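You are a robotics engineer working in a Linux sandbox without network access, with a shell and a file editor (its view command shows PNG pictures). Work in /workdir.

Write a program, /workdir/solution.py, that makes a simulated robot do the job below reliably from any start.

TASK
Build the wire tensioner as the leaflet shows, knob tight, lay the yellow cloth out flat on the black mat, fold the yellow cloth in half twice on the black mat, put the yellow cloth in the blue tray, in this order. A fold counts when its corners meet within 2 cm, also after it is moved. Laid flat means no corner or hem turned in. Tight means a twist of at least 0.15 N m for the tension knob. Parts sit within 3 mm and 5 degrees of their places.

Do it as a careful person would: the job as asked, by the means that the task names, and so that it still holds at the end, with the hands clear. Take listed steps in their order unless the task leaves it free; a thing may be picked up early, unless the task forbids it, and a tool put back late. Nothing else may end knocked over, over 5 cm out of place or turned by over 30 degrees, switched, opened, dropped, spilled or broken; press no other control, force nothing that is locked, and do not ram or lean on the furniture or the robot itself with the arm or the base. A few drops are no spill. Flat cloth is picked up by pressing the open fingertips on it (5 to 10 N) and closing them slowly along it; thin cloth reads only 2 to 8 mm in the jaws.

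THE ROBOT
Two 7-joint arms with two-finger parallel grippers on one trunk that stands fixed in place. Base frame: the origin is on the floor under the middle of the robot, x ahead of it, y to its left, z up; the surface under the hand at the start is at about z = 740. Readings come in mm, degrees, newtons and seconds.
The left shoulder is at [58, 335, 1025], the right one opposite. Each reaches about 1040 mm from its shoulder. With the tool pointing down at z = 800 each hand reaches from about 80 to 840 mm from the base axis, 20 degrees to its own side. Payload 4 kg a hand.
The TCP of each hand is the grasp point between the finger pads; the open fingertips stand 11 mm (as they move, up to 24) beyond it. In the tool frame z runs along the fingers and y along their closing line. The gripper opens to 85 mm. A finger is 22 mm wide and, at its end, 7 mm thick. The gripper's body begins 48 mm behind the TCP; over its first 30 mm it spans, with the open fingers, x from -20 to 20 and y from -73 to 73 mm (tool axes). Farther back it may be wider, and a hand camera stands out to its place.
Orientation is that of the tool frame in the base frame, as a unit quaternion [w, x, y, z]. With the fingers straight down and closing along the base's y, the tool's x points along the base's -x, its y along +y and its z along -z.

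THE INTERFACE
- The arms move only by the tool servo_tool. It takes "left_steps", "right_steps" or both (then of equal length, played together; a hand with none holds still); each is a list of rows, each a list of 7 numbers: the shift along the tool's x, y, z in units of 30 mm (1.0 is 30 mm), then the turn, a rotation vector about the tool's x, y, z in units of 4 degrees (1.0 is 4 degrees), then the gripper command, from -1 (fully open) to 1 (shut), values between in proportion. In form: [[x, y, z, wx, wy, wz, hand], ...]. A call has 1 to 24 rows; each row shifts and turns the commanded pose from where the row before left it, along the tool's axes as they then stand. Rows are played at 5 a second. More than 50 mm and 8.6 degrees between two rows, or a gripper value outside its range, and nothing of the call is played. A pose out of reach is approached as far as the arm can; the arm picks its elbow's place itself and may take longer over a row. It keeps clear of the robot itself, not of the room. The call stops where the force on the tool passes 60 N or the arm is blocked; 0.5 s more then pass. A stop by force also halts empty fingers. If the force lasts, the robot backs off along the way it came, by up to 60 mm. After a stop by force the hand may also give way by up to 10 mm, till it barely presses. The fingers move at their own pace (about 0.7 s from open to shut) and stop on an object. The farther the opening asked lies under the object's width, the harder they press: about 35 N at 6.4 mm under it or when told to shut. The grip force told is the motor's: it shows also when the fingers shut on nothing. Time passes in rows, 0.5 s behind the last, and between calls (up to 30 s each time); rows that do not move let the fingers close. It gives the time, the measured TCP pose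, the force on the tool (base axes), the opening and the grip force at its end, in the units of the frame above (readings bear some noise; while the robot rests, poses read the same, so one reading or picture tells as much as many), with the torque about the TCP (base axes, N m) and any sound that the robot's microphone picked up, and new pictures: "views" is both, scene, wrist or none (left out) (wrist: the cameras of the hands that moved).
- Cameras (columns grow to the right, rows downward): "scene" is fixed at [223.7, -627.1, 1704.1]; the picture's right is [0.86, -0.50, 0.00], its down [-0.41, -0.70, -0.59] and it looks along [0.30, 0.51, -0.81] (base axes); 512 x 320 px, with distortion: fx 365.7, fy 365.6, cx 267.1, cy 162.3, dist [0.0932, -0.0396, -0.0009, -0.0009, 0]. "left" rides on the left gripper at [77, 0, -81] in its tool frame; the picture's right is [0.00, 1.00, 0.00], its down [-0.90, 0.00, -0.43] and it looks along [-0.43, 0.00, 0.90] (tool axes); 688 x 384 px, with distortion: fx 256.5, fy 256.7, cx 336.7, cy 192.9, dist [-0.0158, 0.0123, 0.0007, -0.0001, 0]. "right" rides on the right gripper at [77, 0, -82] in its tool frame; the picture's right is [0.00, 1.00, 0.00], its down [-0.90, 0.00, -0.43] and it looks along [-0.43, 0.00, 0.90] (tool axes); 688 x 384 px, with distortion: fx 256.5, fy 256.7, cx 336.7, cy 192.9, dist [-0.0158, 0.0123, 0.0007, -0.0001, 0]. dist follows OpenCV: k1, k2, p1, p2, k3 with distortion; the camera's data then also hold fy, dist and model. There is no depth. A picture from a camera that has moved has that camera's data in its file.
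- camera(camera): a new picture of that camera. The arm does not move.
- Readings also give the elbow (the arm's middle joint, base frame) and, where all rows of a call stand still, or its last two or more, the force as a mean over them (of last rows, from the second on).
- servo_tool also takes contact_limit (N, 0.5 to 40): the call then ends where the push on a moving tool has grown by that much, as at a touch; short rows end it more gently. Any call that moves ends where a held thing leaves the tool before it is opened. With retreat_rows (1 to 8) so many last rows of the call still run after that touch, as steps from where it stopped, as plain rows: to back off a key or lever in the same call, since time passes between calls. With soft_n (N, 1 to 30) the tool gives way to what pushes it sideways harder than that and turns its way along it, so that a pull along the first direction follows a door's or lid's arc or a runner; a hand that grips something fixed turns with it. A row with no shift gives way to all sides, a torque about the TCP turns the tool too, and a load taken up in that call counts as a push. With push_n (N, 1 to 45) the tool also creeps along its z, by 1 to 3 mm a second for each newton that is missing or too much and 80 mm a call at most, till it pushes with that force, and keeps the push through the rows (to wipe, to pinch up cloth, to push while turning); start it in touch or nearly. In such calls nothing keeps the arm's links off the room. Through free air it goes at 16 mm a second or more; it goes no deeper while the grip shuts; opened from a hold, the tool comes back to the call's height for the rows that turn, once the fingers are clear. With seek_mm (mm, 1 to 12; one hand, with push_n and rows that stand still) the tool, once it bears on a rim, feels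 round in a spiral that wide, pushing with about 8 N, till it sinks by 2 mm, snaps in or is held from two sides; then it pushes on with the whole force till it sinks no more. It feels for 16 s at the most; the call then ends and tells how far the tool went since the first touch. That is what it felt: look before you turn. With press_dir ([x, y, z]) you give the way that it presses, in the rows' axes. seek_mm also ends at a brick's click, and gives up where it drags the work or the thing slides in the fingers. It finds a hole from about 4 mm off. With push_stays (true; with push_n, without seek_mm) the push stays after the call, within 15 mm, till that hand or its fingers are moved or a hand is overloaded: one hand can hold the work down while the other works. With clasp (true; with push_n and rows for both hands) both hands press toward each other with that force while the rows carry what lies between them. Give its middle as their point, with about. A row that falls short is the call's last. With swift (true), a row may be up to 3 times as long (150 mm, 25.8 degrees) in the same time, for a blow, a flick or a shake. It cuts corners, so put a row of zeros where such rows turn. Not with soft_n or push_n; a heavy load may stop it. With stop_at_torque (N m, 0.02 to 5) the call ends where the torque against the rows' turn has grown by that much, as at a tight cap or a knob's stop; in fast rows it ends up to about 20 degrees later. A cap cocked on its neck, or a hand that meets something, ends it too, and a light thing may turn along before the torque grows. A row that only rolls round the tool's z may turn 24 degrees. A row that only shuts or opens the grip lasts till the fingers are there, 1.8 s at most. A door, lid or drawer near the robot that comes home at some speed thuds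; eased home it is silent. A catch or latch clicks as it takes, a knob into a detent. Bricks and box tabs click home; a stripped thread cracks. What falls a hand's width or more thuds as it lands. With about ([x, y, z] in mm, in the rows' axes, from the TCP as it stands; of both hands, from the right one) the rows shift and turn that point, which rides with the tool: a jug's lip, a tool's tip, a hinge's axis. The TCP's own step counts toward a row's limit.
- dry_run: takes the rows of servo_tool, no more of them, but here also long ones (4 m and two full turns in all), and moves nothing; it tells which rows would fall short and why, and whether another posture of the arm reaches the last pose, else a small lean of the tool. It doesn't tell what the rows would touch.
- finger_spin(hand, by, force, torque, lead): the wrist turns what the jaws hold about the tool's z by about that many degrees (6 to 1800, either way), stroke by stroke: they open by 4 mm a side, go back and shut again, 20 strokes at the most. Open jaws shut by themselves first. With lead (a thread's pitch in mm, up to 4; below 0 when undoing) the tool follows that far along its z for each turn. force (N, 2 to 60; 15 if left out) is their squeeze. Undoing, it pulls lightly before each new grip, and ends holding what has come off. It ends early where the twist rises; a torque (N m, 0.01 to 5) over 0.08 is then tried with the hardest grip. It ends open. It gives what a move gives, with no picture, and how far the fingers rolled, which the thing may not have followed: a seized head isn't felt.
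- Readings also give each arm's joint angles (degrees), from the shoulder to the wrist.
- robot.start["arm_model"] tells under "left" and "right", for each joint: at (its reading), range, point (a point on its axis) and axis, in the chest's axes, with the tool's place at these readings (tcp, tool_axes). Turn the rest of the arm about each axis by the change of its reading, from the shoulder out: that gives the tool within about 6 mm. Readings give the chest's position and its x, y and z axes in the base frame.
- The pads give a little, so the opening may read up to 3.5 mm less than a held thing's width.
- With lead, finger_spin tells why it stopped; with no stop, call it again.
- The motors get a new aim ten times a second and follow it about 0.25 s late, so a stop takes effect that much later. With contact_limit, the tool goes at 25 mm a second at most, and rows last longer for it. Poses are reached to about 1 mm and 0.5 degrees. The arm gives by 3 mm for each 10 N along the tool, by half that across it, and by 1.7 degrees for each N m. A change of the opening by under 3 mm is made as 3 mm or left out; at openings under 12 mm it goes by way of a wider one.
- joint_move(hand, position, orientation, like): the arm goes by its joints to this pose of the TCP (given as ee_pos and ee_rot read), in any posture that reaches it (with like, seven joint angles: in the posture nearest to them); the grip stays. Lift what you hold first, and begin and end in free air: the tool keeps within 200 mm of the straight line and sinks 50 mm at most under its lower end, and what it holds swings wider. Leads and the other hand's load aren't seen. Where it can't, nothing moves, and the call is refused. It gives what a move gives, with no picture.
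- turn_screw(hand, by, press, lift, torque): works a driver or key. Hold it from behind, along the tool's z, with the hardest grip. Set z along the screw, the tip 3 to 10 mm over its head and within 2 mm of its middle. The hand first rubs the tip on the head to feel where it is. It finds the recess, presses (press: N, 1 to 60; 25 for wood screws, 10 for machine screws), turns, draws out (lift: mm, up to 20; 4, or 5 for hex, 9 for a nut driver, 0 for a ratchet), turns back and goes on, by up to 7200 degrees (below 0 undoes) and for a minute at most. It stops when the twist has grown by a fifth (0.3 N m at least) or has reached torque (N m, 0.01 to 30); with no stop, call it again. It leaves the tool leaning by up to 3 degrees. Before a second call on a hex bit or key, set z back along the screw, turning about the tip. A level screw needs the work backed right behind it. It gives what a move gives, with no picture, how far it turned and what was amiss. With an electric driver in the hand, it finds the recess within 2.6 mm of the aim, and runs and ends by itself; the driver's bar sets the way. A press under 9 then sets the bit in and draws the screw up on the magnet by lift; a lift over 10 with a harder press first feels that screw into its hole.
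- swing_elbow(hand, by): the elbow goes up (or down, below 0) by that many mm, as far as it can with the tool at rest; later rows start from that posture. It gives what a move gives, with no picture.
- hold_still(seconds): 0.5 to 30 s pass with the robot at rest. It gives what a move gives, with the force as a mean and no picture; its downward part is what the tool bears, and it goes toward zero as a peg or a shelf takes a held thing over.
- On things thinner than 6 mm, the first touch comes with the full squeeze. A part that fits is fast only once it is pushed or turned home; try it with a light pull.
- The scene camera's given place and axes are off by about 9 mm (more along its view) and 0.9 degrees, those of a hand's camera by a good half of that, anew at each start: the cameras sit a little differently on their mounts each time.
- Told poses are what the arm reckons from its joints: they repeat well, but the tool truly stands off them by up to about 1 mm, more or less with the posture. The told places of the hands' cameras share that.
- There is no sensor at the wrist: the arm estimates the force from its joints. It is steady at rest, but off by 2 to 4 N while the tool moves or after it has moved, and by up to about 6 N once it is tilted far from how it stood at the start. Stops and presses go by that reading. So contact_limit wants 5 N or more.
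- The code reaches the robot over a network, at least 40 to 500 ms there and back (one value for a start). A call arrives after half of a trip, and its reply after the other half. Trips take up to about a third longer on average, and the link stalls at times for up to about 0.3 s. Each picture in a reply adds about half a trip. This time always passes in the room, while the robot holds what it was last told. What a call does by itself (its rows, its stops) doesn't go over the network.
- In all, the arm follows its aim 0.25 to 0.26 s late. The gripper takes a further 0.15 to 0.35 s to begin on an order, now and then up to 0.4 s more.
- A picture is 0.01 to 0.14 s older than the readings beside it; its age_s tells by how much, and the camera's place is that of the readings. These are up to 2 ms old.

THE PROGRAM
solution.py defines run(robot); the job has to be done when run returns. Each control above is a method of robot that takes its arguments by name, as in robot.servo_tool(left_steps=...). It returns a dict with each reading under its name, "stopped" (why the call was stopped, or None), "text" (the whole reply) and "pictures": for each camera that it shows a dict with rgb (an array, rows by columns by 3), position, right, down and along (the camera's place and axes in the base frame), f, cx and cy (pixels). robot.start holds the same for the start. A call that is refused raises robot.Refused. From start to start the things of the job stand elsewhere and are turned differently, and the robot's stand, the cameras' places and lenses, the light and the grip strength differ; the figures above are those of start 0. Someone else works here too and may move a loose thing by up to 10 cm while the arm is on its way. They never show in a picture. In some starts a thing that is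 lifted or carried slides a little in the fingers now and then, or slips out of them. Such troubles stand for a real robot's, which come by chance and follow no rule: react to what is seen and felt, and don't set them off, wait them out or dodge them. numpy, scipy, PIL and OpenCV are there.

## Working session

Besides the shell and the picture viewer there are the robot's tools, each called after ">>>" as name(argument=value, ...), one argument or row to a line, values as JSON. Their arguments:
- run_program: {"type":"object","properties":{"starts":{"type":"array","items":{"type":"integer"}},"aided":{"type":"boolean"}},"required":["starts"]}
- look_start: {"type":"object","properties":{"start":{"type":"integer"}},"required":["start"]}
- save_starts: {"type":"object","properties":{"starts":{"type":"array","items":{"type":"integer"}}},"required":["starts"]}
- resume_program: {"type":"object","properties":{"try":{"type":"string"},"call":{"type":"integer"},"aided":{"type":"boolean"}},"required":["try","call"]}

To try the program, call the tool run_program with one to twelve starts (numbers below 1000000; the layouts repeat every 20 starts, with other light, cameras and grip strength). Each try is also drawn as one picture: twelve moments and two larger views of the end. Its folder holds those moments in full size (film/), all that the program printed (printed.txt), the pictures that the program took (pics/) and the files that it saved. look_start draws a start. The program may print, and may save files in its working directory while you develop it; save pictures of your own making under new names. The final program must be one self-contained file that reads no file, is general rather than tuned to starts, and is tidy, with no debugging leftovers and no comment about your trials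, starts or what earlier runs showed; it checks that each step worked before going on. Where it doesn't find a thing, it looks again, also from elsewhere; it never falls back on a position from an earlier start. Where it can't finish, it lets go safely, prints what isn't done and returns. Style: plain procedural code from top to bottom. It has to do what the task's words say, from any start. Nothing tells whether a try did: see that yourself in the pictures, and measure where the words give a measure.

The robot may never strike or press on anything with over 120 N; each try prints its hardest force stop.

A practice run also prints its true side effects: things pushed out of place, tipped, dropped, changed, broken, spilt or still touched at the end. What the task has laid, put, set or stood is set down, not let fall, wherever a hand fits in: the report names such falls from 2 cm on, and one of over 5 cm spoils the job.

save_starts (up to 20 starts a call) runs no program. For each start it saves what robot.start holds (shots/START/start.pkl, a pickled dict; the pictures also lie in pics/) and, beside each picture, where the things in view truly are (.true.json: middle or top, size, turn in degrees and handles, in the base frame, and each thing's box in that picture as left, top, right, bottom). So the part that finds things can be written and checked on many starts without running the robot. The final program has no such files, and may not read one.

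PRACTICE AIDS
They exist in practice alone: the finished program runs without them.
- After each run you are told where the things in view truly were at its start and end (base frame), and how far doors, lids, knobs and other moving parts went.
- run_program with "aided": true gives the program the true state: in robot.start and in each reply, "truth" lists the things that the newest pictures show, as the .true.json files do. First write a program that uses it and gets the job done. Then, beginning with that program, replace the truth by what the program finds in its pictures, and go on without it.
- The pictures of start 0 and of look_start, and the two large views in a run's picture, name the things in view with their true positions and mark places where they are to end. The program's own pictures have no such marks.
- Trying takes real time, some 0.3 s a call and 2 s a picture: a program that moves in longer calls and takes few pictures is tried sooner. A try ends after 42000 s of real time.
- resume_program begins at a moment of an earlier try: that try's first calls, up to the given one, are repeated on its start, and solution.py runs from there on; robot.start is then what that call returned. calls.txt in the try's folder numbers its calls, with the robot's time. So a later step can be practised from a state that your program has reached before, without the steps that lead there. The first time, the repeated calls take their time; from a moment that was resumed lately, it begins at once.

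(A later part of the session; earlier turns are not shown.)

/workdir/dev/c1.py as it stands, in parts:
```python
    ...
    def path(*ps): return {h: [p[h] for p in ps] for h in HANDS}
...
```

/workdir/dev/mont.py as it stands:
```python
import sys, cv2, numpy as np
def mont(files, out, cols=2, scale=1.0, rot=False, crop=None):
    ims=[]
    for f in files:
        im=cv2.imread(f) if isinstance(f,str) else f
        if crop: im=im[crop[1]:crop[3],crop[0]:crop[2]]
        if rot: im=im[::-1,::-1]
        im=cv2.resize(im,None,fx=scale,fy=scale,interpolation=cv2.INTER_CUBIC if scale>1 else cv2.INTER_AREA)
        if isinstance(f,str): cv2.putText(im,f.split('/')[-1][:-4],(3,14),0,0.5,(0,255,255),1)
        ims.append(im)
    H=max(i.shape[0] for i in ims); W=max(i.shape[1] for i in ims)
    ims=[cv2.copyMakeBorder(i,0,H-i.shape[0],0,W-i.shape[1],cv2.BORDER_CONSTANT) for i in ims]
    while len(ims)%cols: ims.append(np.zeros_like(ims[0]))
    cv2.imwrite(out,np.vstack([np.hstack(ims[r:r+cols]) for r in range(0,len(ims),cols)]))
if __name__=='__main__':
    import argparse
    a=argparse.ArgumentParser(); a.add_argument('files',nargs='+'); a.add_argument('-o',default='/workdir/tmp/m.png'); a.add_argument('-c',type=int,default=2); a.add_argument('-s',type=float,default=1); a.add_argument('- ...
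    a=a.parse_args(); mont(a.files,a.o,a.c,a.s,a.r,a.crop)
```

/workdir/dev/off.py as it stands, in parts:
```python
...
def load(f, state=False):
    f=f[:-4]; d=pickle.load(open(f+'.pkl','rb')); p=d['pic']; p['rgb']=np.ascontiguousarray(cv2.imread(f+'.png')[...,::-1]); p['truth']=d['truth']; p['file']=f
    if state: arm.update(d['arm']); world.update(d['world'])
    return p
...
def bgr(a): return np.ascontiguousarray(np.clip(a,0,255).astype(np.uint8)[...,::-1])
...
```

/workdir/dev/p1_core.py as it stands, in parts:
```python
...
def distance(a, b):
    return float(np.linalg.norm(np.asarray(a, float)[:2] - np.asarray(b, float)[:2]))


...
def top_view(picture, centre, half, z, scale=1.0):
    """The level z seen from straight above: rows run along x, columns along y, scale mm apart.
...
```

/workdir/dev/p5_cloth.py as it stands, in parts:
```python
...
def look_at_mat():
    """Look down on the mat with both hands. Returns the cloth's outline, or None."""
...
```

```bash
cd /workdir/dev; cat lg.sh vw.py; ./lg.sh 024_start0 200 | cut -c1-220 | head -120
```

```text
#!/bin/bash
sed 's/np.float64//g; s/np.True_/T/g; s/array//g; s/\(\.[0-9][0-9]\)[0-9]*/\1/g; s/the force on the tool changed.*got/TOUCH/; s/  */ /g' /workdir/runs/$1/log.txt | cut -c1-${2:-400}
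# vw.py RUN [first] [cols] [size]: all pictures of a run, overview pairs fused
exec(open('/workdir/dev/off.py').read())
runs=sys.argv[1].split(','); first=int(sys.argv[2]) if len(sys.argv)>2 else 0; cols=int(sys.argv[3]) if len(sys.argv)>3 else 5; S=int(sys.argv[4]) if len(sys.argv)>4 else 320
only=sys.argv[5].split(',') if len(sys.argv)>5 else None
ims=[]
for run in runs:
  F=[f for f in sorted(glob.glob(f'/workdir/runs/{run}/s[0-9]*.png')) if int(os.path.basename(f)[1:4])>=first and (not only or any(o in os.path.basename(f) for o in only))]
  k=0
  while k<len(F):
    f=F[k]
    if 'l_look_at_mat' in f and k+1<len(F):
        ims.append(fused([load(f,True),load(F[k+1],True)],half=250,scale=500/(S-1))[0][:S,:S]); k+=2; continue
    im=cv2.imread(f); h,w=im.shape[:2]; im=cv2.resize(im[:,(w-h)//2-16:(w+h)//2+16],(S,S*h//(h+32)),interpolation=cv2.INTER_AREA)
    cv2.putText(im,os.path.basename(f)[:-4],(3,14),0,0.5,(0,255,255),1); ims.append(im); k+=1
mont(ims,'/workdir/tmp/m.png',cols)
[35|28|s8] mount left [2.61, -0.41, 13.8, -0.46, 0.63, -0.2] 0.18
[65|49|s14] mount right [-3.92, -2.25, 3.46, 0.51, -0.08, -0.35] 0.21
[65|49|s14] mat {'middle': ([544., 98.]), 'sides': ([418., 442.]), 'yaw': 0.0} 741.9
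[79|62|s18] search [('pressure disc', [687.0, -152.0], (0.97)), ('pressure disc', [632.0, -407.0], (0.94)), ('felt pad', [610.0, -285.0], (0.92)), ('felt pad', [468.0, -303.0], (0.91)), ('buffer sleev
[111|164|s20] heap [828. 378.] 6.8 [825.2 378.7 787.3 183.1 0.6 -8.2]
[126|226|s20] short [(([720., 268., 772., 120., -0., -0.]), ([721., 265., 784., 120., -1., -1.]))] 
[126|226|s20] draped [[813, 460, 781], [708, 413, 745], [788, 282, 776], [894, 334, 745]] 0.25 798.0 [3.4, 85.1]
[132|243|s22] VIEW [[618, 143, 762], [543, 178, 743], [624, 153, 761], [697, 181, 743]] 0.26 789.0 [85.1, 85.1]
[132|243|s22] choice 0.26 0 None False None
[149|270|s22] pinched [('left', 7.6, ([762., 262., 766., 201., 0., -1.]))]
[163|317|s22] draped [[618, 143, 762], [543, 178, 743], [624, 153, 761], [697, 181, 743]] 0.26 789.0 [7.6, 85.1]
[169|328|s24] VIEW [[553, 157, 749], [527, 79, 753], [557, 94, 747], [654, 195, 743]] 0.31 788.0 [85.1, 85.1]
[169|328|s24] choice 0.30 0 None False None
[189|375|s24] pinched [('left', 4.2, ([527., 229., 768., 138., -0., -1.]))]
[202|414|s24] draped [[553, 157, 749], [527, 79, 753], [557, 94, 747], [654, 195, 743]] 0.31 788.0 [3.4, 85.1]
[208|424|s26] VIEW [[488, 53, 743], [673, 201, 743], [669, 246, 743], [527, 52, 747]] 0.38 782.0 [85.1, 85.1]
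[208|424|s26] choice 0.37 0 None False None
[224|445|s26] pinched [('left', 3.0, ([510., 68., 767., 211., -0., -1.]))]
[238|499|s26] draped [[488, 53, 743], [673, 201, 743], [669, 246, 743], [527, 52, 747]] 0.38 782.0 [2.3, 85.1]
[243|507|s28] VIEW [[741, 280, 747], [530, 72, 752], [453, -54, 743], [480, 163, 749]] 0.38 776.0 [85.1, 85.1]
[243|507|s28] choice 0.35 0 None True (False, 39.89, (1.0), 250)
[261|546|s28] pinched [('left', 2.7, ([718., 264., 766., 220., 0., -0.])), ('right', 3.4, ([ 469., -35., 767., -132., 0., -0.]))]
[289|619|s30] VIEW [[652, 330, 746], [587, 43, 753], [639, -104, 754], [434, 85, 751]] 0.48 773.0 [85.1, 84.7]
[289|619|s30] choice 0.45 0 0.49 True (False, 0.79, (1.0), 250)
[298|627|s30] !! stopped in row 6 (left hand): the held thing left the tool; the commanded pose is now the measured one
[301|636|s30] pinched [('left', 2.3, ([635., 302., 766., 75., 0., -0.])), ('right', 2.7, ([631., -78., 766., -74., -0., 0.]))]
[322|698|s32] VIEW [[650, 328, 743], [595, 42, 752], [644, -105, 755], [435, 81, 751]] 0.47 775.0 [85.1, 84.7]
[322|698|s32] choice 0.45 1 0.47 True (False, 0.05, (1.0), 250)
[338|738|s32] pinched [('left', 2.7, ([637., 298., 766., 85., 0., -0.])), ('right', 3.4, ([636., -73., 766., -88., 0., -0.]))]
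[357|801|s34] VIEW [[644, 327, 742], [600, 40, 753], [651, -103, 750], [440, 73, 751]] 0.46 776.0 [85.1, 84.7]
[357|801|s34] choice 0.44 2 0.45 True (False, -1.58, (1.0), 250)
[377|830|s34] pinched [('left', 3.0, ([645., -76., 766., 107., -0., -0.]))]
[391|875|s34] draped [[644, 327, 742], [600, 40, 753], [651, -103, 750], [440, 73, 751]] 0.46 776.0 [3.0, 84.7]
[397|882|s36] VIEW [[335, 78, 743], [559, 143, 743], [743, 282, 753], [583, 140, 747]] 0.46 772.0 [85.1, 84.7]
[397|882|s36] choice 0.42 0 None True (False, 64.10, (1.0), 250)
[416|918|s36] pinched [('left', 2.7, ([723., 266., 766., 212., 0., -0.])), ('right', 2.3, ([ 360., 89., 767., -154., -0., -1.]))]
[441|982|s38] VIEW [[620, -115, 751], [454, 107, 749], [680, 336, 753], [483, 148, 743]] 0.54 763.0 [85.1, 85.1]
[441|982|s38] choice 0.52 0 0.28 True (False, 5.68, (1.0), 250)
[450|990|s38] !! stopped in row 5 (left hand): the held thing left the tool; the commanded pose is now the measured one
[452|999|s38] pinched [('left', 2.7, ([671., 302., 766., 79., 0., -0.])), ('right', 2.3, ([ 633., -89., 766., -101., -0., -0.]))]
[472|1062|s40] VIEW [[636, -107, 753], [441, 93, 749], [639, 346, 752], [471, 142, 743]] 0.54 765.0 [85.1, 85.1]
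[472|1062|s40] choice 0.52 1 0.45 True (False, -1.34, (1.0), 250)
[480|1071|s40] !! stopped in row 5 (right hand): the held thing left the tool; the commanded pose is now the measured one
[482|1081|s40] pinched [('left', 3.0, ([634., 309., 766., 85., -0., 0.])), ('right', 2.3, ([ 644., -78., 766., -106., 0., -0.]))]
[510|1166|s42] VIEW [[637, -107, 753], [449, 93, 749], [647, 345, 748], [454, 148, 743]] 0.54 764.0 [84.7, 85.1]
[510|1166|s42] choice 0.52 2 0.51 True (True, -46.31, (-1.0), 340.0)
[531|1202|s42] pinched [('left', 3.0, ([477., 146., 767., 169., -0., -0.]))]
[546|1243|s42] draped [[637, -107, 753], [449, 93, 749], [647, 345, 748], [454, 148, 743]] 0.54 764.0 [1.9, 85.1]
[552|1249|s44] VIEW [[550, 123, 746], [413, 25, 743], [514, 91, 746], [740, 260, 743]] 0.53 790.0 [85.1, 85.1]
[552|1250|s44] choice 0.51 0 0.38 True (False, 52.58, (1.0), 250)
[578|1309|s44] pinched [('left', 2.7, ([714., 258., 766., 192., -0., -0.])), ('right', 2.3, ([ 430., 41., 767., -137., 0., -1.]))]
[604|1377|s46] VIEW [[422, 87, 743], [640, -84, 749], [422, 138, 745], [646, 308, 744]] 0.51 780.0 [84.7, 85.1]
[604|1377|s46] choice 0.50 1 0.34 True (False, 0.64, (1.0), 250)
[619|1414|s46] pinched [('left', 2.3, ([635., 281., 767., 72., -0., 0.])), ('right', 3.0, ([631., -60., 766., -68., 0., -0.]))]
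[641|1484|s48] VIEW [[427, 90, 743], [643, -78, 760], [433, 145, 745], [644, 315, 753]] 0.51 777.0 [85.1, 85.1]
[641|1484|s48] choice 0.50 2 0.25 True (False, 1.93, (1.0), 250)
[656|1495|s48] !! stopped in row 5 (left hand): the held thing left the tool; the commanded pose is now the measured one
[658|1501|s48] pinched [('left', 10.6, ([645., 287., 766., 245., 0., -0.]))]
[672|1534|s48] draped [[427, 90, 743], [643, -78, 760], [433, 145, 745], [644, 315, 753]] 0.51 777.0 [2.3, 85.1]
[679|1543|s50] VIEW [[579, 160, 748], [418, 19, 743], [535, 135, 743], [745, 290, 743]] 0.54 779.0 [85.1, 85.1]
[679|1543|s50] choice 0.54 0 None True (False, 51.86, (1.0), 250)
[696|1574|s50] pinched [('left', 3.4, ([731., 268., 766., 202., -0., -0.])), ('right', 2.3, ([ 437., 39., 767., -137., 0., -0.]))]
[721|1641|s52] VIEW [[447, 105, 749], [638, -90, 756], [446, 161, 745], [634, 321, 743]] 0.5 779.0 [84.7, 85.1]
[721|1641|s52] choice 0.49 1 0.32 True (False, 0.42, (1.0), 250)
[737|1679|s52] pinched [('left', 3.4, ([636., 294., 766., 80., 0., -0.])), ('right', 3.0, ([634., -65., 767., -78., 0., 0.]))]
[759|1745|s54] VIEW [[422, 82, 743], [643, -84, 757], [447, 160, 747], [637, 314, 743]] 0.5 780.0 [85.1, 85.1]
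[759|1745|s54] choice 0.51 2 0.42 True (False, 0.83, (1.0), 250)
[776|1761|s54] pinched [('left', 2.3, ([637., 286., 766., 266., -0., -0.]))]
[789|1799|s54] draped [[422, 82, 743], [643, -84, 757], [447, 160, 747], [637, 314, 743]] 0.5 780.0 [2.3, 85.1]
[796|1807|s56] VIEW [[560, 120, 743], [435, -13, 743], [510, 139, 745], [735, 285, 743]] 0.49 791.0 [84.7, 85.1]
[796|1807|s56] choice 0.47 0 None True (False, 46.76, (1.0), 250)
[811|1841|s56] pinched [('left', 2.7, ([720., 265., 766., 50., 0., -0.])), ('right', 2.7, ([ 450., 11., 767., -125., 1., -1.]))]
[832|1904|s58] VIEW [[429, 92, 743], [648, -88, 756], [444, 155, 746], [650, 315, 745]] 0.51 778.0 [84.7, 85.1]
[832|1904|s58] choice 0.50 0 0.27 True (False, 2.32, (1.0), 250)
[840|1917|s58] !! stopped in row 6 (left hand): the held thing left the tool; the commanded pose is now the measured one
[843|1927|s58] pinched [('left', 2.3, ([652., 284., 766., 90., 0., -0.])), ('right', 2.3, ([639., -65., 767., -75., 0., 0.]))]
[864|1997|s60] VIEW [[429, 86, 743], [654, -89, 752], [445, 150, 746], [660, 314, 745]] 0.51 776.0 [85.1, 85.1]
[864|1997|s60] choice 0.50 1 None True (False, 1.76, (1.0), 250)
[884|2044|s60] pinched [('left', 2.7, ([657., 287., 767., 87., -0., -0.])), ('right', 2.7, ([645., -65., 766., -77., -0., 0.]))]
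[903|2119|s62] VIEW [[429, 92, 743], [654, -86, 751], [438, 144, 746], [643, 318, 751]] 0.51 777.0 [85.1, 85.1]
[903|2119|s62] choice 0.51 2 None True (False, -0.43, (1.0), 250)
[922|2151|s62] pinched [('left', 3.0, ([647., -64., 766., 126., -0., 0.]))]
[936|2190|s62] draped [[429, 92, 743], [654, -86, 751], [438, 144, 746], [643, 318, 751]] 0.51 777.0 [2.7, 85.1]
[943|2199|s64] VIEW [[551, 133, 748], [732, 290, 755], [536, 49, 750], [400, 85, 755]] 0.41 785.0 [85.1, 85.1]
[943|2199|s64] choice 0.40 0 None True (False, 62.19, (1.0), 250)
[953|2204|s64] !! stopped in row 17 (left hand): the arm was blocked (arm near the other arm); the commanded pose is now the measured one
[953|2204|s64] hover missed [(([699. , 274.1, 895.9, 200.4, -0.9, 0.3]), {'at': ([713.9, 273.9]), 'line': 120.62, 'gap': 48.0, 'share': 0.5, 'yaw': (210.62)}), (([ 418.1, 99. , 898.2, -122.8, 0.9, 0.2
[959|2209|s66] VIEW [[551, 133, 748], [732, 290, 755], [536, 49, 750], [400, 85, 755]] 0.41 785.0 [85.1, 85.1]
[959|2209|s66] choice 0.39 1 None True (False, 62.20, (1.0), 250)
[975|2235|s66] pinched [('left', 2.3, ([715., 277., 766., 201., -0., -0.])), ('right', 12.9, ([ 410., 113., 767., -126., 0., -1.]))]
[1004|2315|s68] VIEW [[444, 109, 743], [661, 293, 761], [413, 89, 743], [630, -85, 743]] 0.48 780.0 [85.1, 84.7]
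[1004|2315|s68] choice 0.48 0 0.23 True (False, 2.14, (1.0), 250)
[1012|2332|s68] !! stopped in row 6 (left hand): the held thing left the tool; the commanded pose is now the measured one
[1015|2342|s68] pinched [('left', 2.3, ([645., 276., 766., 80., 0., -0.])), ('right', 11.0, ([630., -58., 768., -96., 1., 0.]))]
[1032|2401|s68] TROUBLE the cloth does not lie flat
```

```bash
cd /workdir/dev; python3 vw.py 024_start0,024_start1 20 8 250 look_at_mat
```

```text
(no output)
```

View /workdir/tmp/m.png

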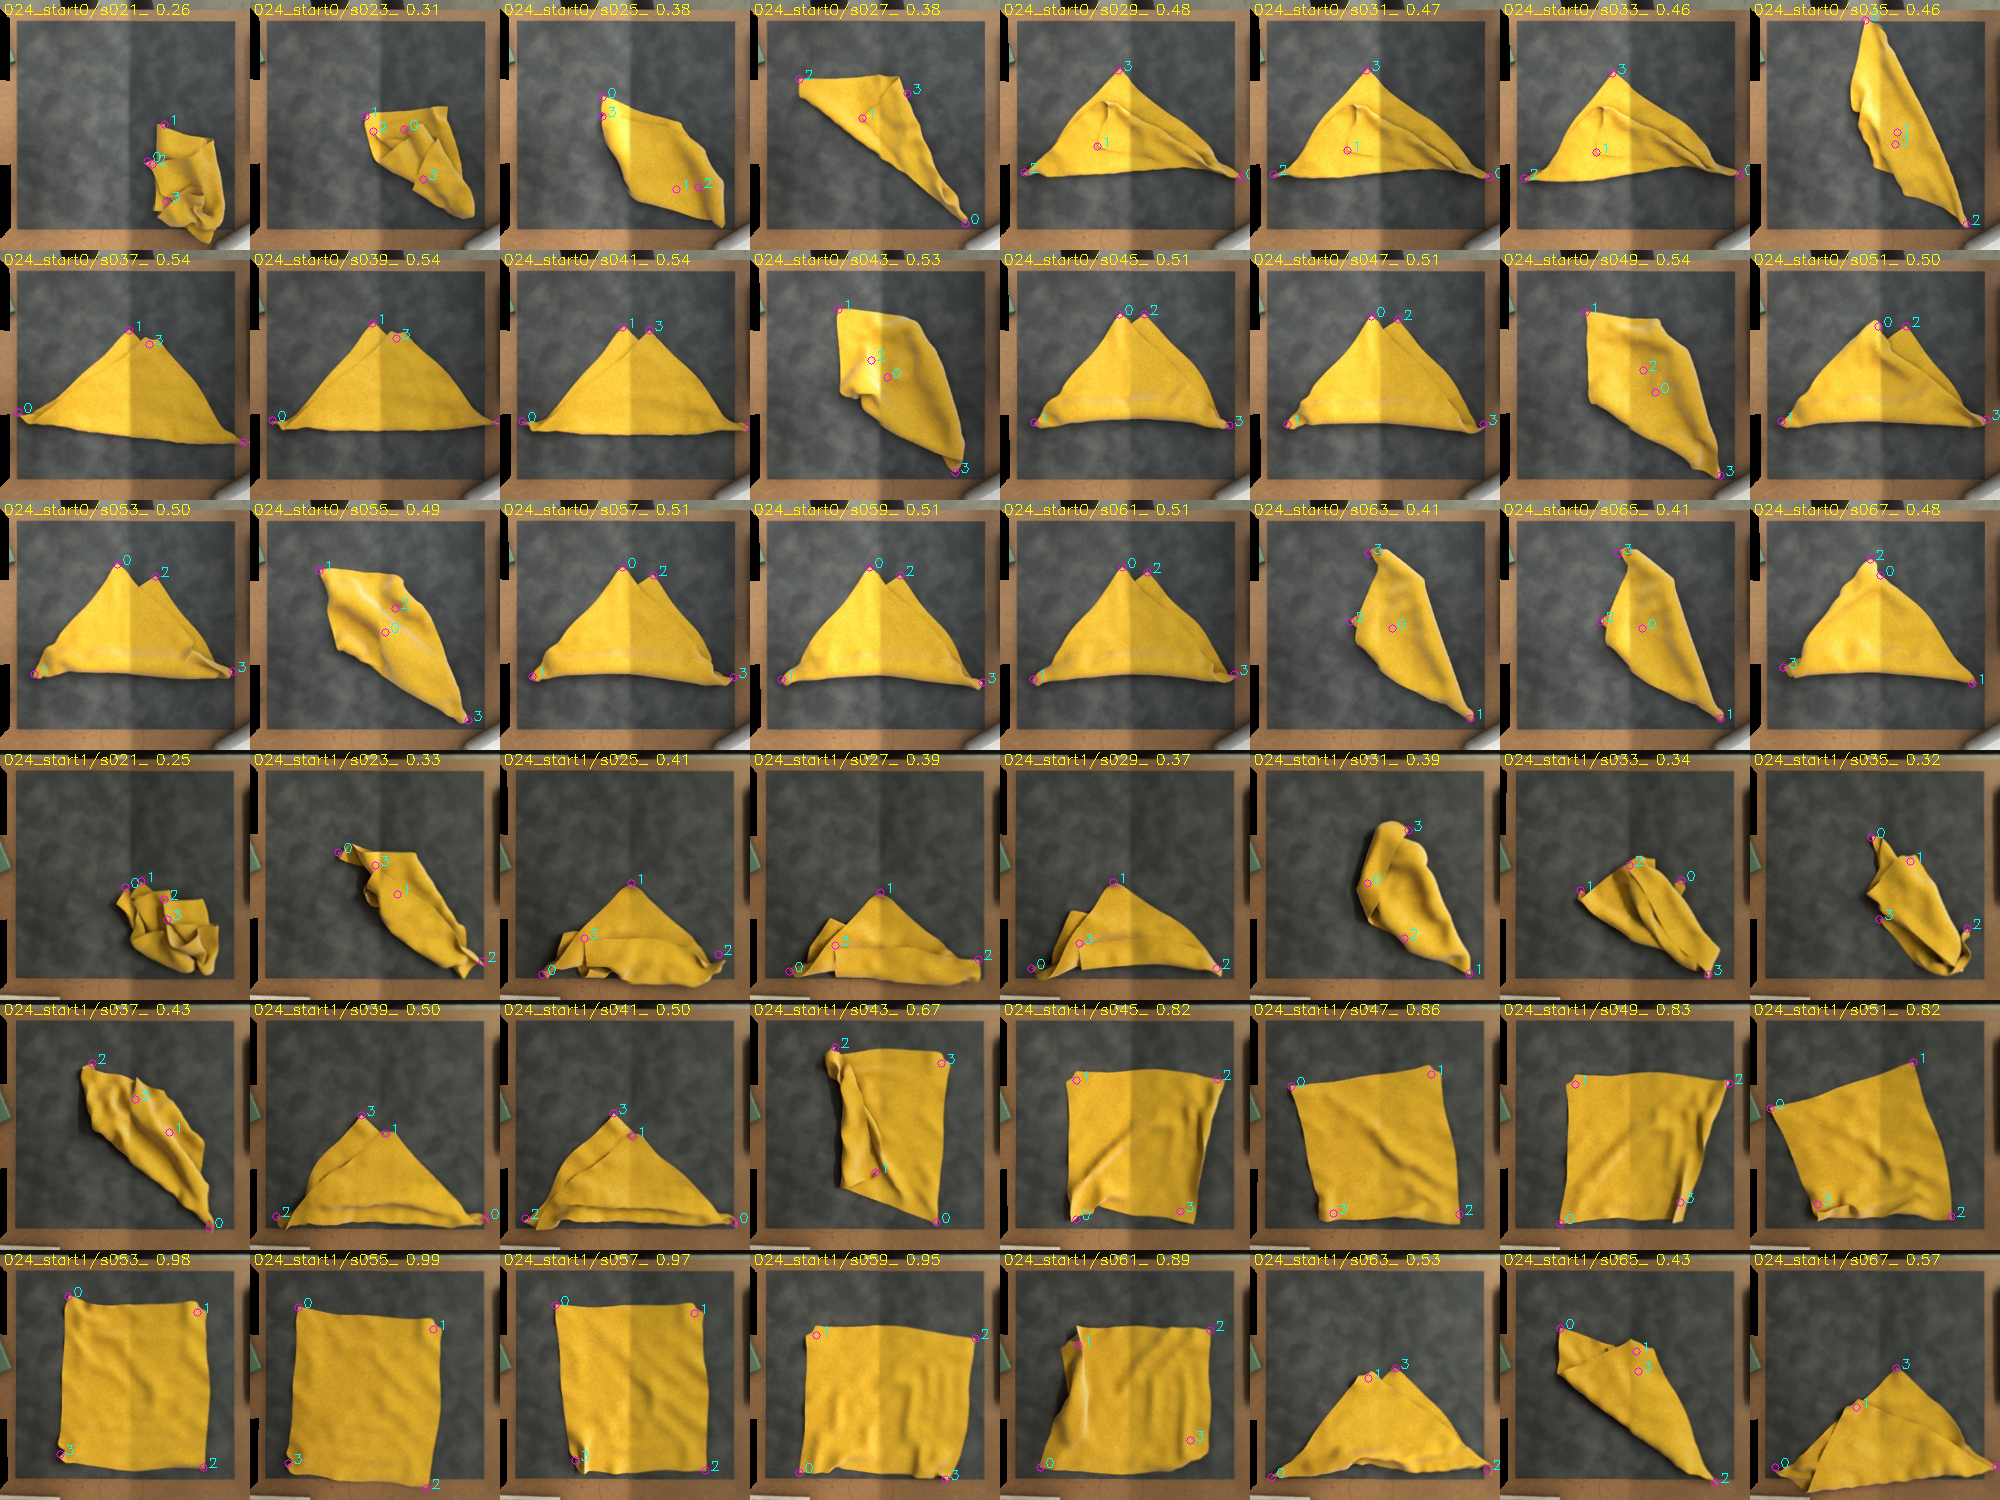

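```bash
cd /workdir/dev; python3 vw.py 024_start2,024_start3,024_start7,024_start4 20 8 250 look_at_mat; for s in 2 3 7; do echo == $s; ./lg.sh 024_start$s 150 | grep -v "VIEW\|draped\|mount\|search\| mat " ; done
```

```text
== 2
[103|131|s20] heap [726. 376.] 3.9 [725.5 376.7 785. 183.8 0. -0.1]
[126|208|s22] choice 0.34 0 None False None
[146|249|s22] pinched [('left', 8.5, ([537., 94., 768., 193., -0., -1.]))]
[165|303|s24] choice 0.35 0 0.65 False (True, 52.17, (-1.0), 340.0)
[176|326|s24] pinched [('left', 3.7, ([622., 181., 770., 169., 0., -1.])), ('right', 4.8, ([484., 91., 768., -62., 0., -0.]))]
[202|426|s26] choice 0.57 0 0.33 False (True, 73.34, (1.0), 340.0)
[216|448|s26] pinched [('left', 2.3, ([579., -1., 768., 122., -0., -0.])), ('right', 2.8, ([ 404., -43., 768., -250., -0., -0.]))]
[244|549|s28] rectangle [ 33.2 -10.1 2.1 43.1] [False, True, True, False] 0.96
[244|549|s28] choice 0.96 0 0.72 True (True, -1.72, (-1.0), 340.0)
[255|567|s28] pinched [('left', 3.7, ([371., 141., 768., 181., 0., -0.])), ('right', 1.6, ([ 379., -51., 768., -186., 0., -0.]))]
[279|639|s30] rectangle [26.8 25.4 -3.9 8. ] [True, False, True, True] 0.96
[279|639|s30] choice 0.96 1 0.7 True (True, 89.97, (-1.0), 290.0)
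[290|654|s30] pinched [('left', 4.4, ([626., 205., 768., 88., -0., -0.])), ('right', 0.0, ([404., 207., 768., -92., 0., -0.]))]
[296|666|s32] rectangle [27.2 19.6 -4.7 34.1] [True, False, True, True] 0.93
[296|666|s32] choice 0.93 2 0.61 True (True, -2.06, (1.0), 340.0)
[308|680|s32] pinched [('left', 3.2, ([663., 161., 768., 186., 0., -1.])), ('right', 2.3, ([ 670., -23., 768., -180., -0., -0.]))]
[330|738|s34] rectangle [ 7.6 -5.4 11. -9.8] [True, True, True, True] 1.01
[330|738|s34] FLAT
== 3
[114|160|s20] heap [884. 378.] 8.8 [876.1 376.5 786.4 182.5 0.4 -15.9]
[115|165|s20] !! stopped in row 3 (left hand): the held thing left the tool; the commanded pose is now the measured one
[136|206|s22] heap [880. 385.] 6.5 [876.2 385.6 774. 182.5 0.4 -15.9]
[160|335|s24] choice 0.26 0 None False None
[181|373|s24] pinched [('left', 2.9, ([590., 177., 768., 213., -0., -0.]))]
[200|419|s26] choice 0.44 0 None True (False, 44.13, (1.0), 250)
[216|460|s26] pinched [('left', 3.6, ([718., 217., 767., 45., -0., -0.])), ('right', 3.1, ([ 446., -62., 768., -141., 0., -1.]))]
[244|561|s28] choice 0.52 0 0.35 True (False, 0.63, (1.0), 250)
[252|567|s28] !! stopped in row 4 (right hand): the held thing left the tool; the commanded pose is now the measured one
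[254|574|s28] pinched [('left', 2.9, ([652., 253., 767., 77., -0., -0.])), ('right', 2.9, ([ 646., -129., 766., -60., 0., -0.]))]
[275|639|s30] choice 0.54 0 0.25 True (False, 0.91, (1.0), 250)
[283|647|s30] !! stopped in row 6 (right hand): the held thing left the tool; the commanded pose is now the measured one
[286|658|s30] pinched [('left', 2.9, ([634., 258., 767., 79., -0., 0.])), ('right', 2.1, ([ 629., -137., 766., -65., 0., -0.]))]
[314|748|s32] choice 0.52 1 0.41 True (False, 0.79, (1.0), 250)
[325|756|s32] !! stopped in row 4 (right hand): the held thing left the tool; the commanded pose is now the measured one
[328|766|s32] pinched [('left', 3.1, ([645., 261., 766., 241., -0., -0.])), ('right', 2.9, ([ 639., -126., 766., -56., 0., -0.]))]
[353|844|s34] choice 0.52 2 0.46 True (False, 0.58, (1.0), 250)
[367|861|s34] pinched [('left', 1.6, ([465., 38., 768., 182., -0., -0.]))]
[387|914|s36] choice 0.24 0 None False None
[406|964|s36] pinched [('left', 6.5, ([631., 69., 769., 104., -0., -1.]))]
[428|1018|s38] choice 0.43 0 None False None
[450|1055|s38] pinched [('left', 3.9, ([532., -26., 768., 212., 0., -0.]))]
[471|1119|s40] choice 0.41 0 None True (False, 55.95, (1.0), 250)
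[482|1129|s40] !! stopped in row 6 (left hand): the held thing left the tool; the commanded pose is now the measured one
[488|1153|s40] pinched [('left', 3.1, ([726., 212., 766., 203., -0., -0.])), ('right', 3.1, ([ 405., -7., 767., -146., 0., -1.]))]
[522|1253|s42] choice 0.51 0 0.49 True (False, 0.86, (1.0), 250)
[542|1288|s42] pinched [('left', 3.1, ([638., 257., 766., 244., -0., -0.])), ('right', 3.1, ([ 634., -130., 767., -73., 0., -0.]))]
[565|1342|s44] choice 0.51 1 0.58 True (True, -50.35, (-1.0), 340.0)
[577|1358|s44] pinched [('left', 2.3, ([486., 1., 768., 231., -0., -1.])), ('right', 4.7, ([ 631., -112., 769., -139., 0., -1.]))]
[601|1423|s46] choice 0.71 0 0.87 True (True, 93.34, (-1.0), 290.0)
[613|1438|s46] pinched [('left', 7.3, ([691., 182., 769., 89., -0., -0.])), ('right', 2.3, ([460., 198., 768., -98., 0., -0.]))]
[639|1506|s48] rectangle [-7.8 27.2 -7.2 -1.6] [True, False, True, True] 0.98
[639|1506|s48] choice 0.98 0 0.74 True (True, -0.89, (1.0), 290.0)
[650|1519|s48] pinched [('left', 3.9, ([682., 167., 768., 181., 0., -0.])), ('right', 2.1, ([ 688., -65., 768., -183., -0., -1.]))]
[671|1567|s50] rectangle [ 5.6 -5. 7.1 -5.9] [True, True, True, True] 1.00
[671|1567|s50] FLAT
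== 7
[96|124|s20] heap [779. 388.8] 5.1 [779.5 388.1 785.5 184.2 0. -0.3]
[111|214|s20] short [(([720., 219., 772., 120., -0., -0.]), ([721., 216., 785., 120., -1., -0.]))] 
[118|234|s22] choice 0.28 0 None False None
[133|262|s22] pinched [('left', 2.3, ([602., 213., 768., 194., 0., -1.]))]
[152|305|s24] choice 0.47 0 0.22 True (False, 48.75, (1.0), 250)
[169|345|s24] pinched [('left', 3.1, ([715., 223., 766., 52., 0., -0.])), ('right', 2.7, ([ 440., -19., 768., -161., 0., -1.]))]
[188|399|s26] choice 0.53 0 0.78 True (True, -47.64, (-1.0), 340.0)
[199|419|s26] pinched [('left', 2.7, ([489., 14., 768., 236., -0., -0.])), ('right', 8.6, ([ 630., -100., 769., -163., -0., -1.]))]
[224|496|s28] rectangle [ 10.7 28.4 4.2 -12.3] [True, True, True, True] 0.96
[224|496|s28] choice 0.96 0 0.66 True (True, -87.64, (-1.0), 290.0)
[237|518|s28] pinched [('left', 3.1, ([444., -55., 768., 260., -0., -0.])), ('right', 2.7, ([672., -58., 768., -96., -0., -0.]))]
[261|604|s30] rectangle [ 6.8 50.2 -6.5 2.4] [True, False, True, True] 0.93
[261|604|s30] choice 0.93 1 0.59 True (True, -89.87, (-1.0), 340.0)
[274|620|s30] pinched [('left', 3.9, ([450., -95., 768., 265., -0., -0.])), ('right', 2.7, ([637., -90., 768., -92., 0., -1.]))]
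[301|698|s32] rectangle [15.4 -4.5 6.3 -6.6] [True, True, True, True] 1.00
[301|698|s32] choice 1.00 0 0.77 True (True, -0.16, (1.0), 340.0)
[313|718|s32] pinched [('left', 2.7, ([716., 164., 768., 173., -0., -1.])), ('right', 2.0, ([ 716., -22., 768., -175., -0., -0.]))]
[336|790|s34] rectangle [ 1.5 -9. 7.2 3.2] [True, True, True, True] 1.00
[336|790|s34] FLAT
```

View /workdir/tmp/m.png

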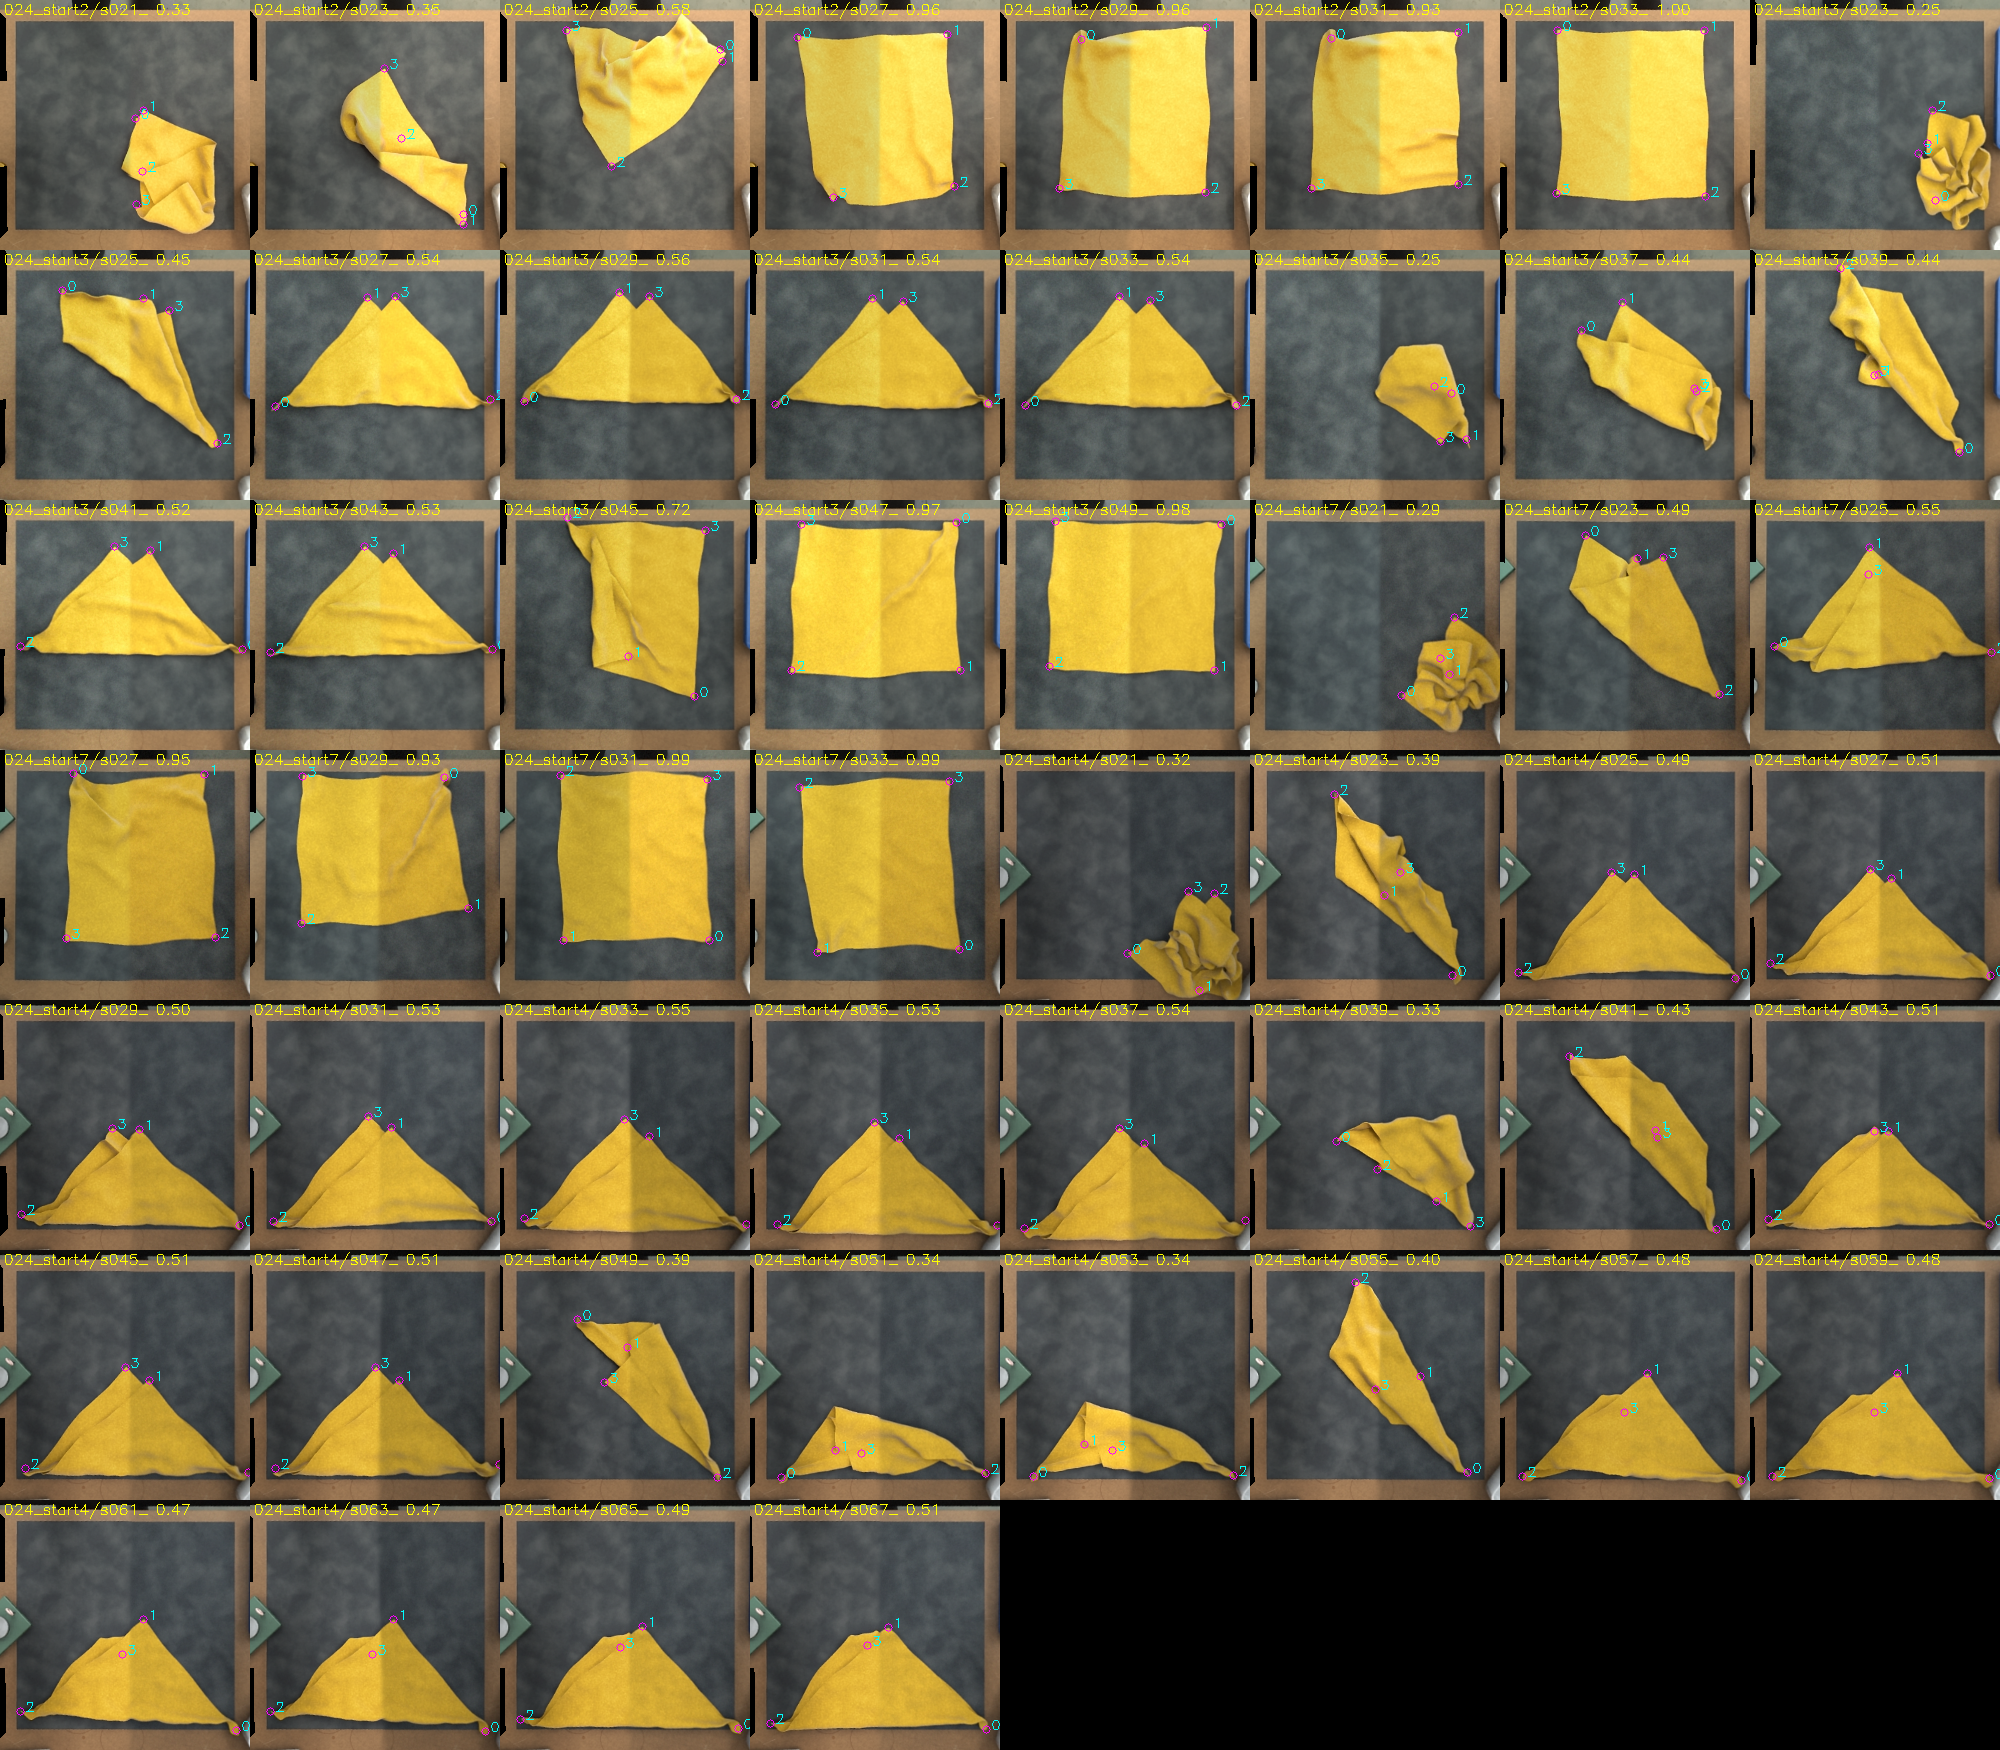

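```bash
cd /workdir/dev; cat off.py; ./lg.sh 024_start1 170 | grep -v "draped\|mount\|search\| mat " | sed -n '/s42/,/s62/p'
```

```text
# offline helpers: exec(open('/workdir/dev/off.py').read())
import glob, pickle, os, sys, time
sys.path.insert(0,'/workdir/dev')
for _f in sorted(glob.glob('/workdir/dev/p[0-9]*.py')): exec(compile(open(_f).read(),_f,'exec'))
from mont import mont
np.set_printoptions(precision=2, suppress=True, linewidth=200)
def log(*a): print(*a)
def load(f, state=False):
    f=f[:-4]; d=pickle.load(open(f+'.pkl','rb')); p=d['pic']; p['rgb']=np.ascontiguousarray(cv2.imread(f+'.png')[...,::-1]); p['truth']=d['truth']; p['file']=f
    if state: arm.update(d['arm']); world.update(d['world'])
    return p
def pics(run, pat, state=False): return [load(f,state) for f in sorted(glob.glob(f'/workdir/runs/{run}/s[0-9]*{pat}*.png'))]
def bgr(a): return np.ascontiguousarray(np.clip(a,0,255).astype(np.uint8)[...,::-1])
import json
def start_pic(i,h='right'):
    s=pickle.load(open(f'/workdir/shots/{i}/start.pkl','rb')); p=dict(s['pictures'][h]); p.update(hand=h,gap=85.,file=f'shots/{i}')
    T={}
    for x in json.load(open(f'/workdir/shots/{i}/pics/000_{h}.true.json'))['things']: T.setdefault(x['name'],[]).append(x)
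    p['truth']=T; return p
def calib(r):
    for h in HANDS: arm[h]['mount']=np.zeros(6)
    world['mat']=find_mat(pics(r,'wide'))
    for h in HANDS: arm[h]['mount']=fit_mount(pics(r,h[0]+'_cal')+pics(r,h[0]+'_wide'))[0]
def fused(P, z=742.5, half=290, scale=1.0):
    c=world['mat']['middle']; out=0; tot=0
    for p in P:
        rgb,v,o=top_view(p,c,half,z,scale); g=o+scale*np.moveaxis(np.indices(v.shape),0,-1)
        w=v*np.exp(-np.linalg.norm(g-p['position'][:2],axis=-1)/3).astype(np.float64); out=out+rgb*w[...,None]; tot=tot+w
    im=bgr(out/(tot[...,None]+1e-300))
    T=[p['truth']['yellow cloth'][0] for p in P if 'yellow cloth' in p['truth']]
    if T:
        for i,k in enumerate(T[-1]['own_corners']):
            q=((np.array(k[:2])-o)/scale)[::-1].round().astype(int); cv2.circle(im,tuple(map(int,q)),4,(255,0,255),1); cv2.putText(im,str(i),(int(q[0])+5,int(q[1])),0,0.45,(255,255,0),1)
        cv2.putText(im,P[0]['file'].split('runs/')[1][:16]+' %.2f'%T[-1]['lies_open'],(3,14),0,0.5,(0,255,255),1)
    return im,o
[489|1220|s42] VIEW [[641, 269, 760], [468, 65, 759], [633, -149, 757], [422, 27, 743]] 0.5 770.0 [85.1, 85.1]
[489|1220|s42] choice 0.50 1 0.55 True (True, -51.64, (-1.0), 340.0)
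[501|1238|s42] pinched [('left', 2.5, ([468., -4., 768., 227., -0., -0.])), ('right', 5.5, ([ 611., -108., 768., -137., 0., -0.]))]
[526|1309|s44] VIEW [[640, 173, 753], [540, 50, 757], [289, -30, 743], [322, 184, 743]] 0.67 770.0 [85.1, 85.1]
[526|1309|s44] choice 0.67 0 0.24 True (True, -85.63, (1.0), 290.0)
[542|1331|s44] pinched [('left', 2.9, ([378., 184., 768., 260., -0., 0.])), ('right', 2.9, ([592., 168., 768., -92., 4., -0.]))]
[566|1399|s46] VIEW [[634, -48, 743], [356, -48, 743], [354, 235, 743], [618, 161, 743]] 0.82 761.0 [85.1, 84.7]
[566|1399|s46] rectangle [-12.1 39.2 44.1 43.9] [True, False, True, True] 0.83
[566|1399|s46] choice 0.83 0 0.78 True (True, -77.84, (1.0), 340.0)
[579|1420|s46] pinched [('left', 6.5, ([407., 227., 769., 252., -0., -0.])), ('right', 7.6, ([592., 188., 769., -99., 6., -1.]))]
[605|1492|s48] VIEW [[368, -118, 748], [344, 164, 743], [625, 219, 743], [623, -33, 743]] 0.86 762.0 [85.1, 85.1]
[605|1492|s48] rectangle [-17.6 38.9 13.9 57.1] [True, False, True, False] 0.87
[605|1492|s48] choice 0.87 0 0.59 True (True, 77.39, (1.0), 340.0)
[617|1510|s48] pinched [('left', 4.4, ([585., -60., 769., 94., -0., -1.])), ('right', 2.9, ([ 417., -95., 768., -251., -0., -0.]))]
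[642|1582|s50] VIEW [[643, -80, 746], [363, -49, 743], [361, 260, 743], [601, 161, 743]] 0.83 767.0 [85.1, 85.1]
[642|1582|s50] rectangle [-19.9 39.3 43.1 43.1] [True, False, True, True] 0.84
[642|1582|s50] choice 0.84 1 0.45 True (True, -71.27, (1.0), 340.0)
[656|1602|s50] pinched [('left', 5.1, ([406., 234., 769., 250., -0., -0.])), ('right', 6.8, ([ 592., 171., 768., -108., 4., -1.]))]
[679|1669|s52] VIEW [[411, -159, 748], [319, 127, 743], [629, 204, 743], [604, -66, 743]] 0.82 767.0 [85.1, 85.1]
[679|1669|s52] rectangle [-33.6 37. 43. 68.6] [True, True, True, True] 0.82
[679|1669|s52] choice 0.82 2 0.77 True (True, -17.96, (-1.0), 340.0)
[690|1684|s52] pinched [('left', 2.9, ([347., 78., 768., 201., 0., -0.])), ('right', 1.5, ([ 408., -106., 767., -169., 0., -0.]))]
[712|1741|s54] VIEW [[287, -63, 745], [320, 196, 743], [630, 208, 749], [604, -79, 758]] 0.98 758.0 [85.1, 85.1]
[712|1741|s54] rectangle [12.2 11.3 -1.3 22.5] [False, True, True, True] 0.99
[712|1741|s54] choice 0.99 0 0.39 True (True, 2.35, (1.0), 340.0)
[723|1756|s54] pinched [('left', 3.2, ([626., 156., 768., 176., -0., -0.])), ('right', 4.4, ([ 620., -23., 768., -188., -0., -0.]))]
[745|1808|s56] VIEW [[309, -104, 746], [354, 167, 743], [672, 154, 742], [623, -124, 754]] 0.99 756.0 [85.1, 85.1]
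[745|1808|s56] rectangle [-1.3 6.8 9.4 18.4] [False, True, True, True] 1.00
[745|1808|s56] choice 1.00 1 0.44 True (True, 6.47, (1.0), 340.0)
[755|1821|s56] pinched [('left', 2.5, ([660., 103., 768., 172., 0., -0.])), ('right', 4.8, ([ 640., -71., 767., -186., 0., -0.]))]
[776|1876|s58] VIEW [[306, -89, 747], [322, 190, 743], [636, 212, 744], [616, -49, 745]] 0.97 760.0 [85.1, 85.1]
[776|1877|s58] rectangle [19.8 -6.6 0.3 35.6] [True, False, True, True] 0.98
[776|1877|s58] choice 0.98 2 0.39 True (True, 83.06, (1.0), 290.0)
[786|1895|s58] pinched [('left', 2.5, ([592., -55., 768., 111., -0., -0.])), ('right', 2.9, ([359., -77., 767., -84., 0., -0.]))]
[811|1974|s60] VIEW [[641, -101, 745], [365, -68, 743], [372, 252, 743], [654, 192, 747]] 0.95 761.0 [85.1, 85.1]
[811|1974|s60] rectangle [16.3 -5.3 35.6 7.8] [True, False, True, False] 0.98
[811|1974|s60] choice 0.98 3 0.28 True (True, 4.39, (-1.0), 290.0)
[822|1987|s60] pinched [('left', 2.5, ([374., 196., 768., 172., -0., -0.])), ('right', 2.9, ([ 357., -12., 767., -183., 0., -0.]))]
[844|2043|s62] VIEW [[631, -120, 743], [385, -43, 752], [355, 221, 743], [576, 182, 746]] 0.89 772.0 [85.1, 85.1]
```

```bash
cd /workdir/dev; cat > zc.py <<'EOF'
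# zc.py RUN first last corners: zoom on true corners in overview pictures
exec(open('/workdir/dev/off.py').read())
run=sys.argv[1]; a,b=int(sys.argv[2]),int(sys.argv[3]); ids=[int(c) for c in sys.argv[4]]
F=[f for f in sorted(glob.glob(f'/workdir/runs/{run}/s[0-9]*look_at_mat.png')) if a<=int(os.path.basename(f)[1:4])<=b]
ims=[]
for i in ids:
  for k in range(0,len(F)-1,2):
    P=[load(F[k],True),load(F[k+1],True)]
    T=[p['truth']['yellow cloth'][0] for p in P if 'yellow cloth' in p['truth']][-1]; c=np.array(T['own_corners'][i])
    p=min(P,key=lambda p:distance(p['position'],c))
    rgb,v,o=top_view(p,c[:2],60,743,0.5); im=bgr(rgb); cv2.circle(im,(120,120),3,(255,0,255),1)
    cv2.putText(im,'%s c%d z%.0f'%(os.path.basename(F[k])[:4],i,c[2]),(3,14),0,0.5,(255,255,0),1); ims.append(im)
mont(ims,'/workdir/tmp/m.png',min(8,len(F)//2))
EOF
python3 zc.py 024_start1 45 60 0123
```

```text
(no output)
```

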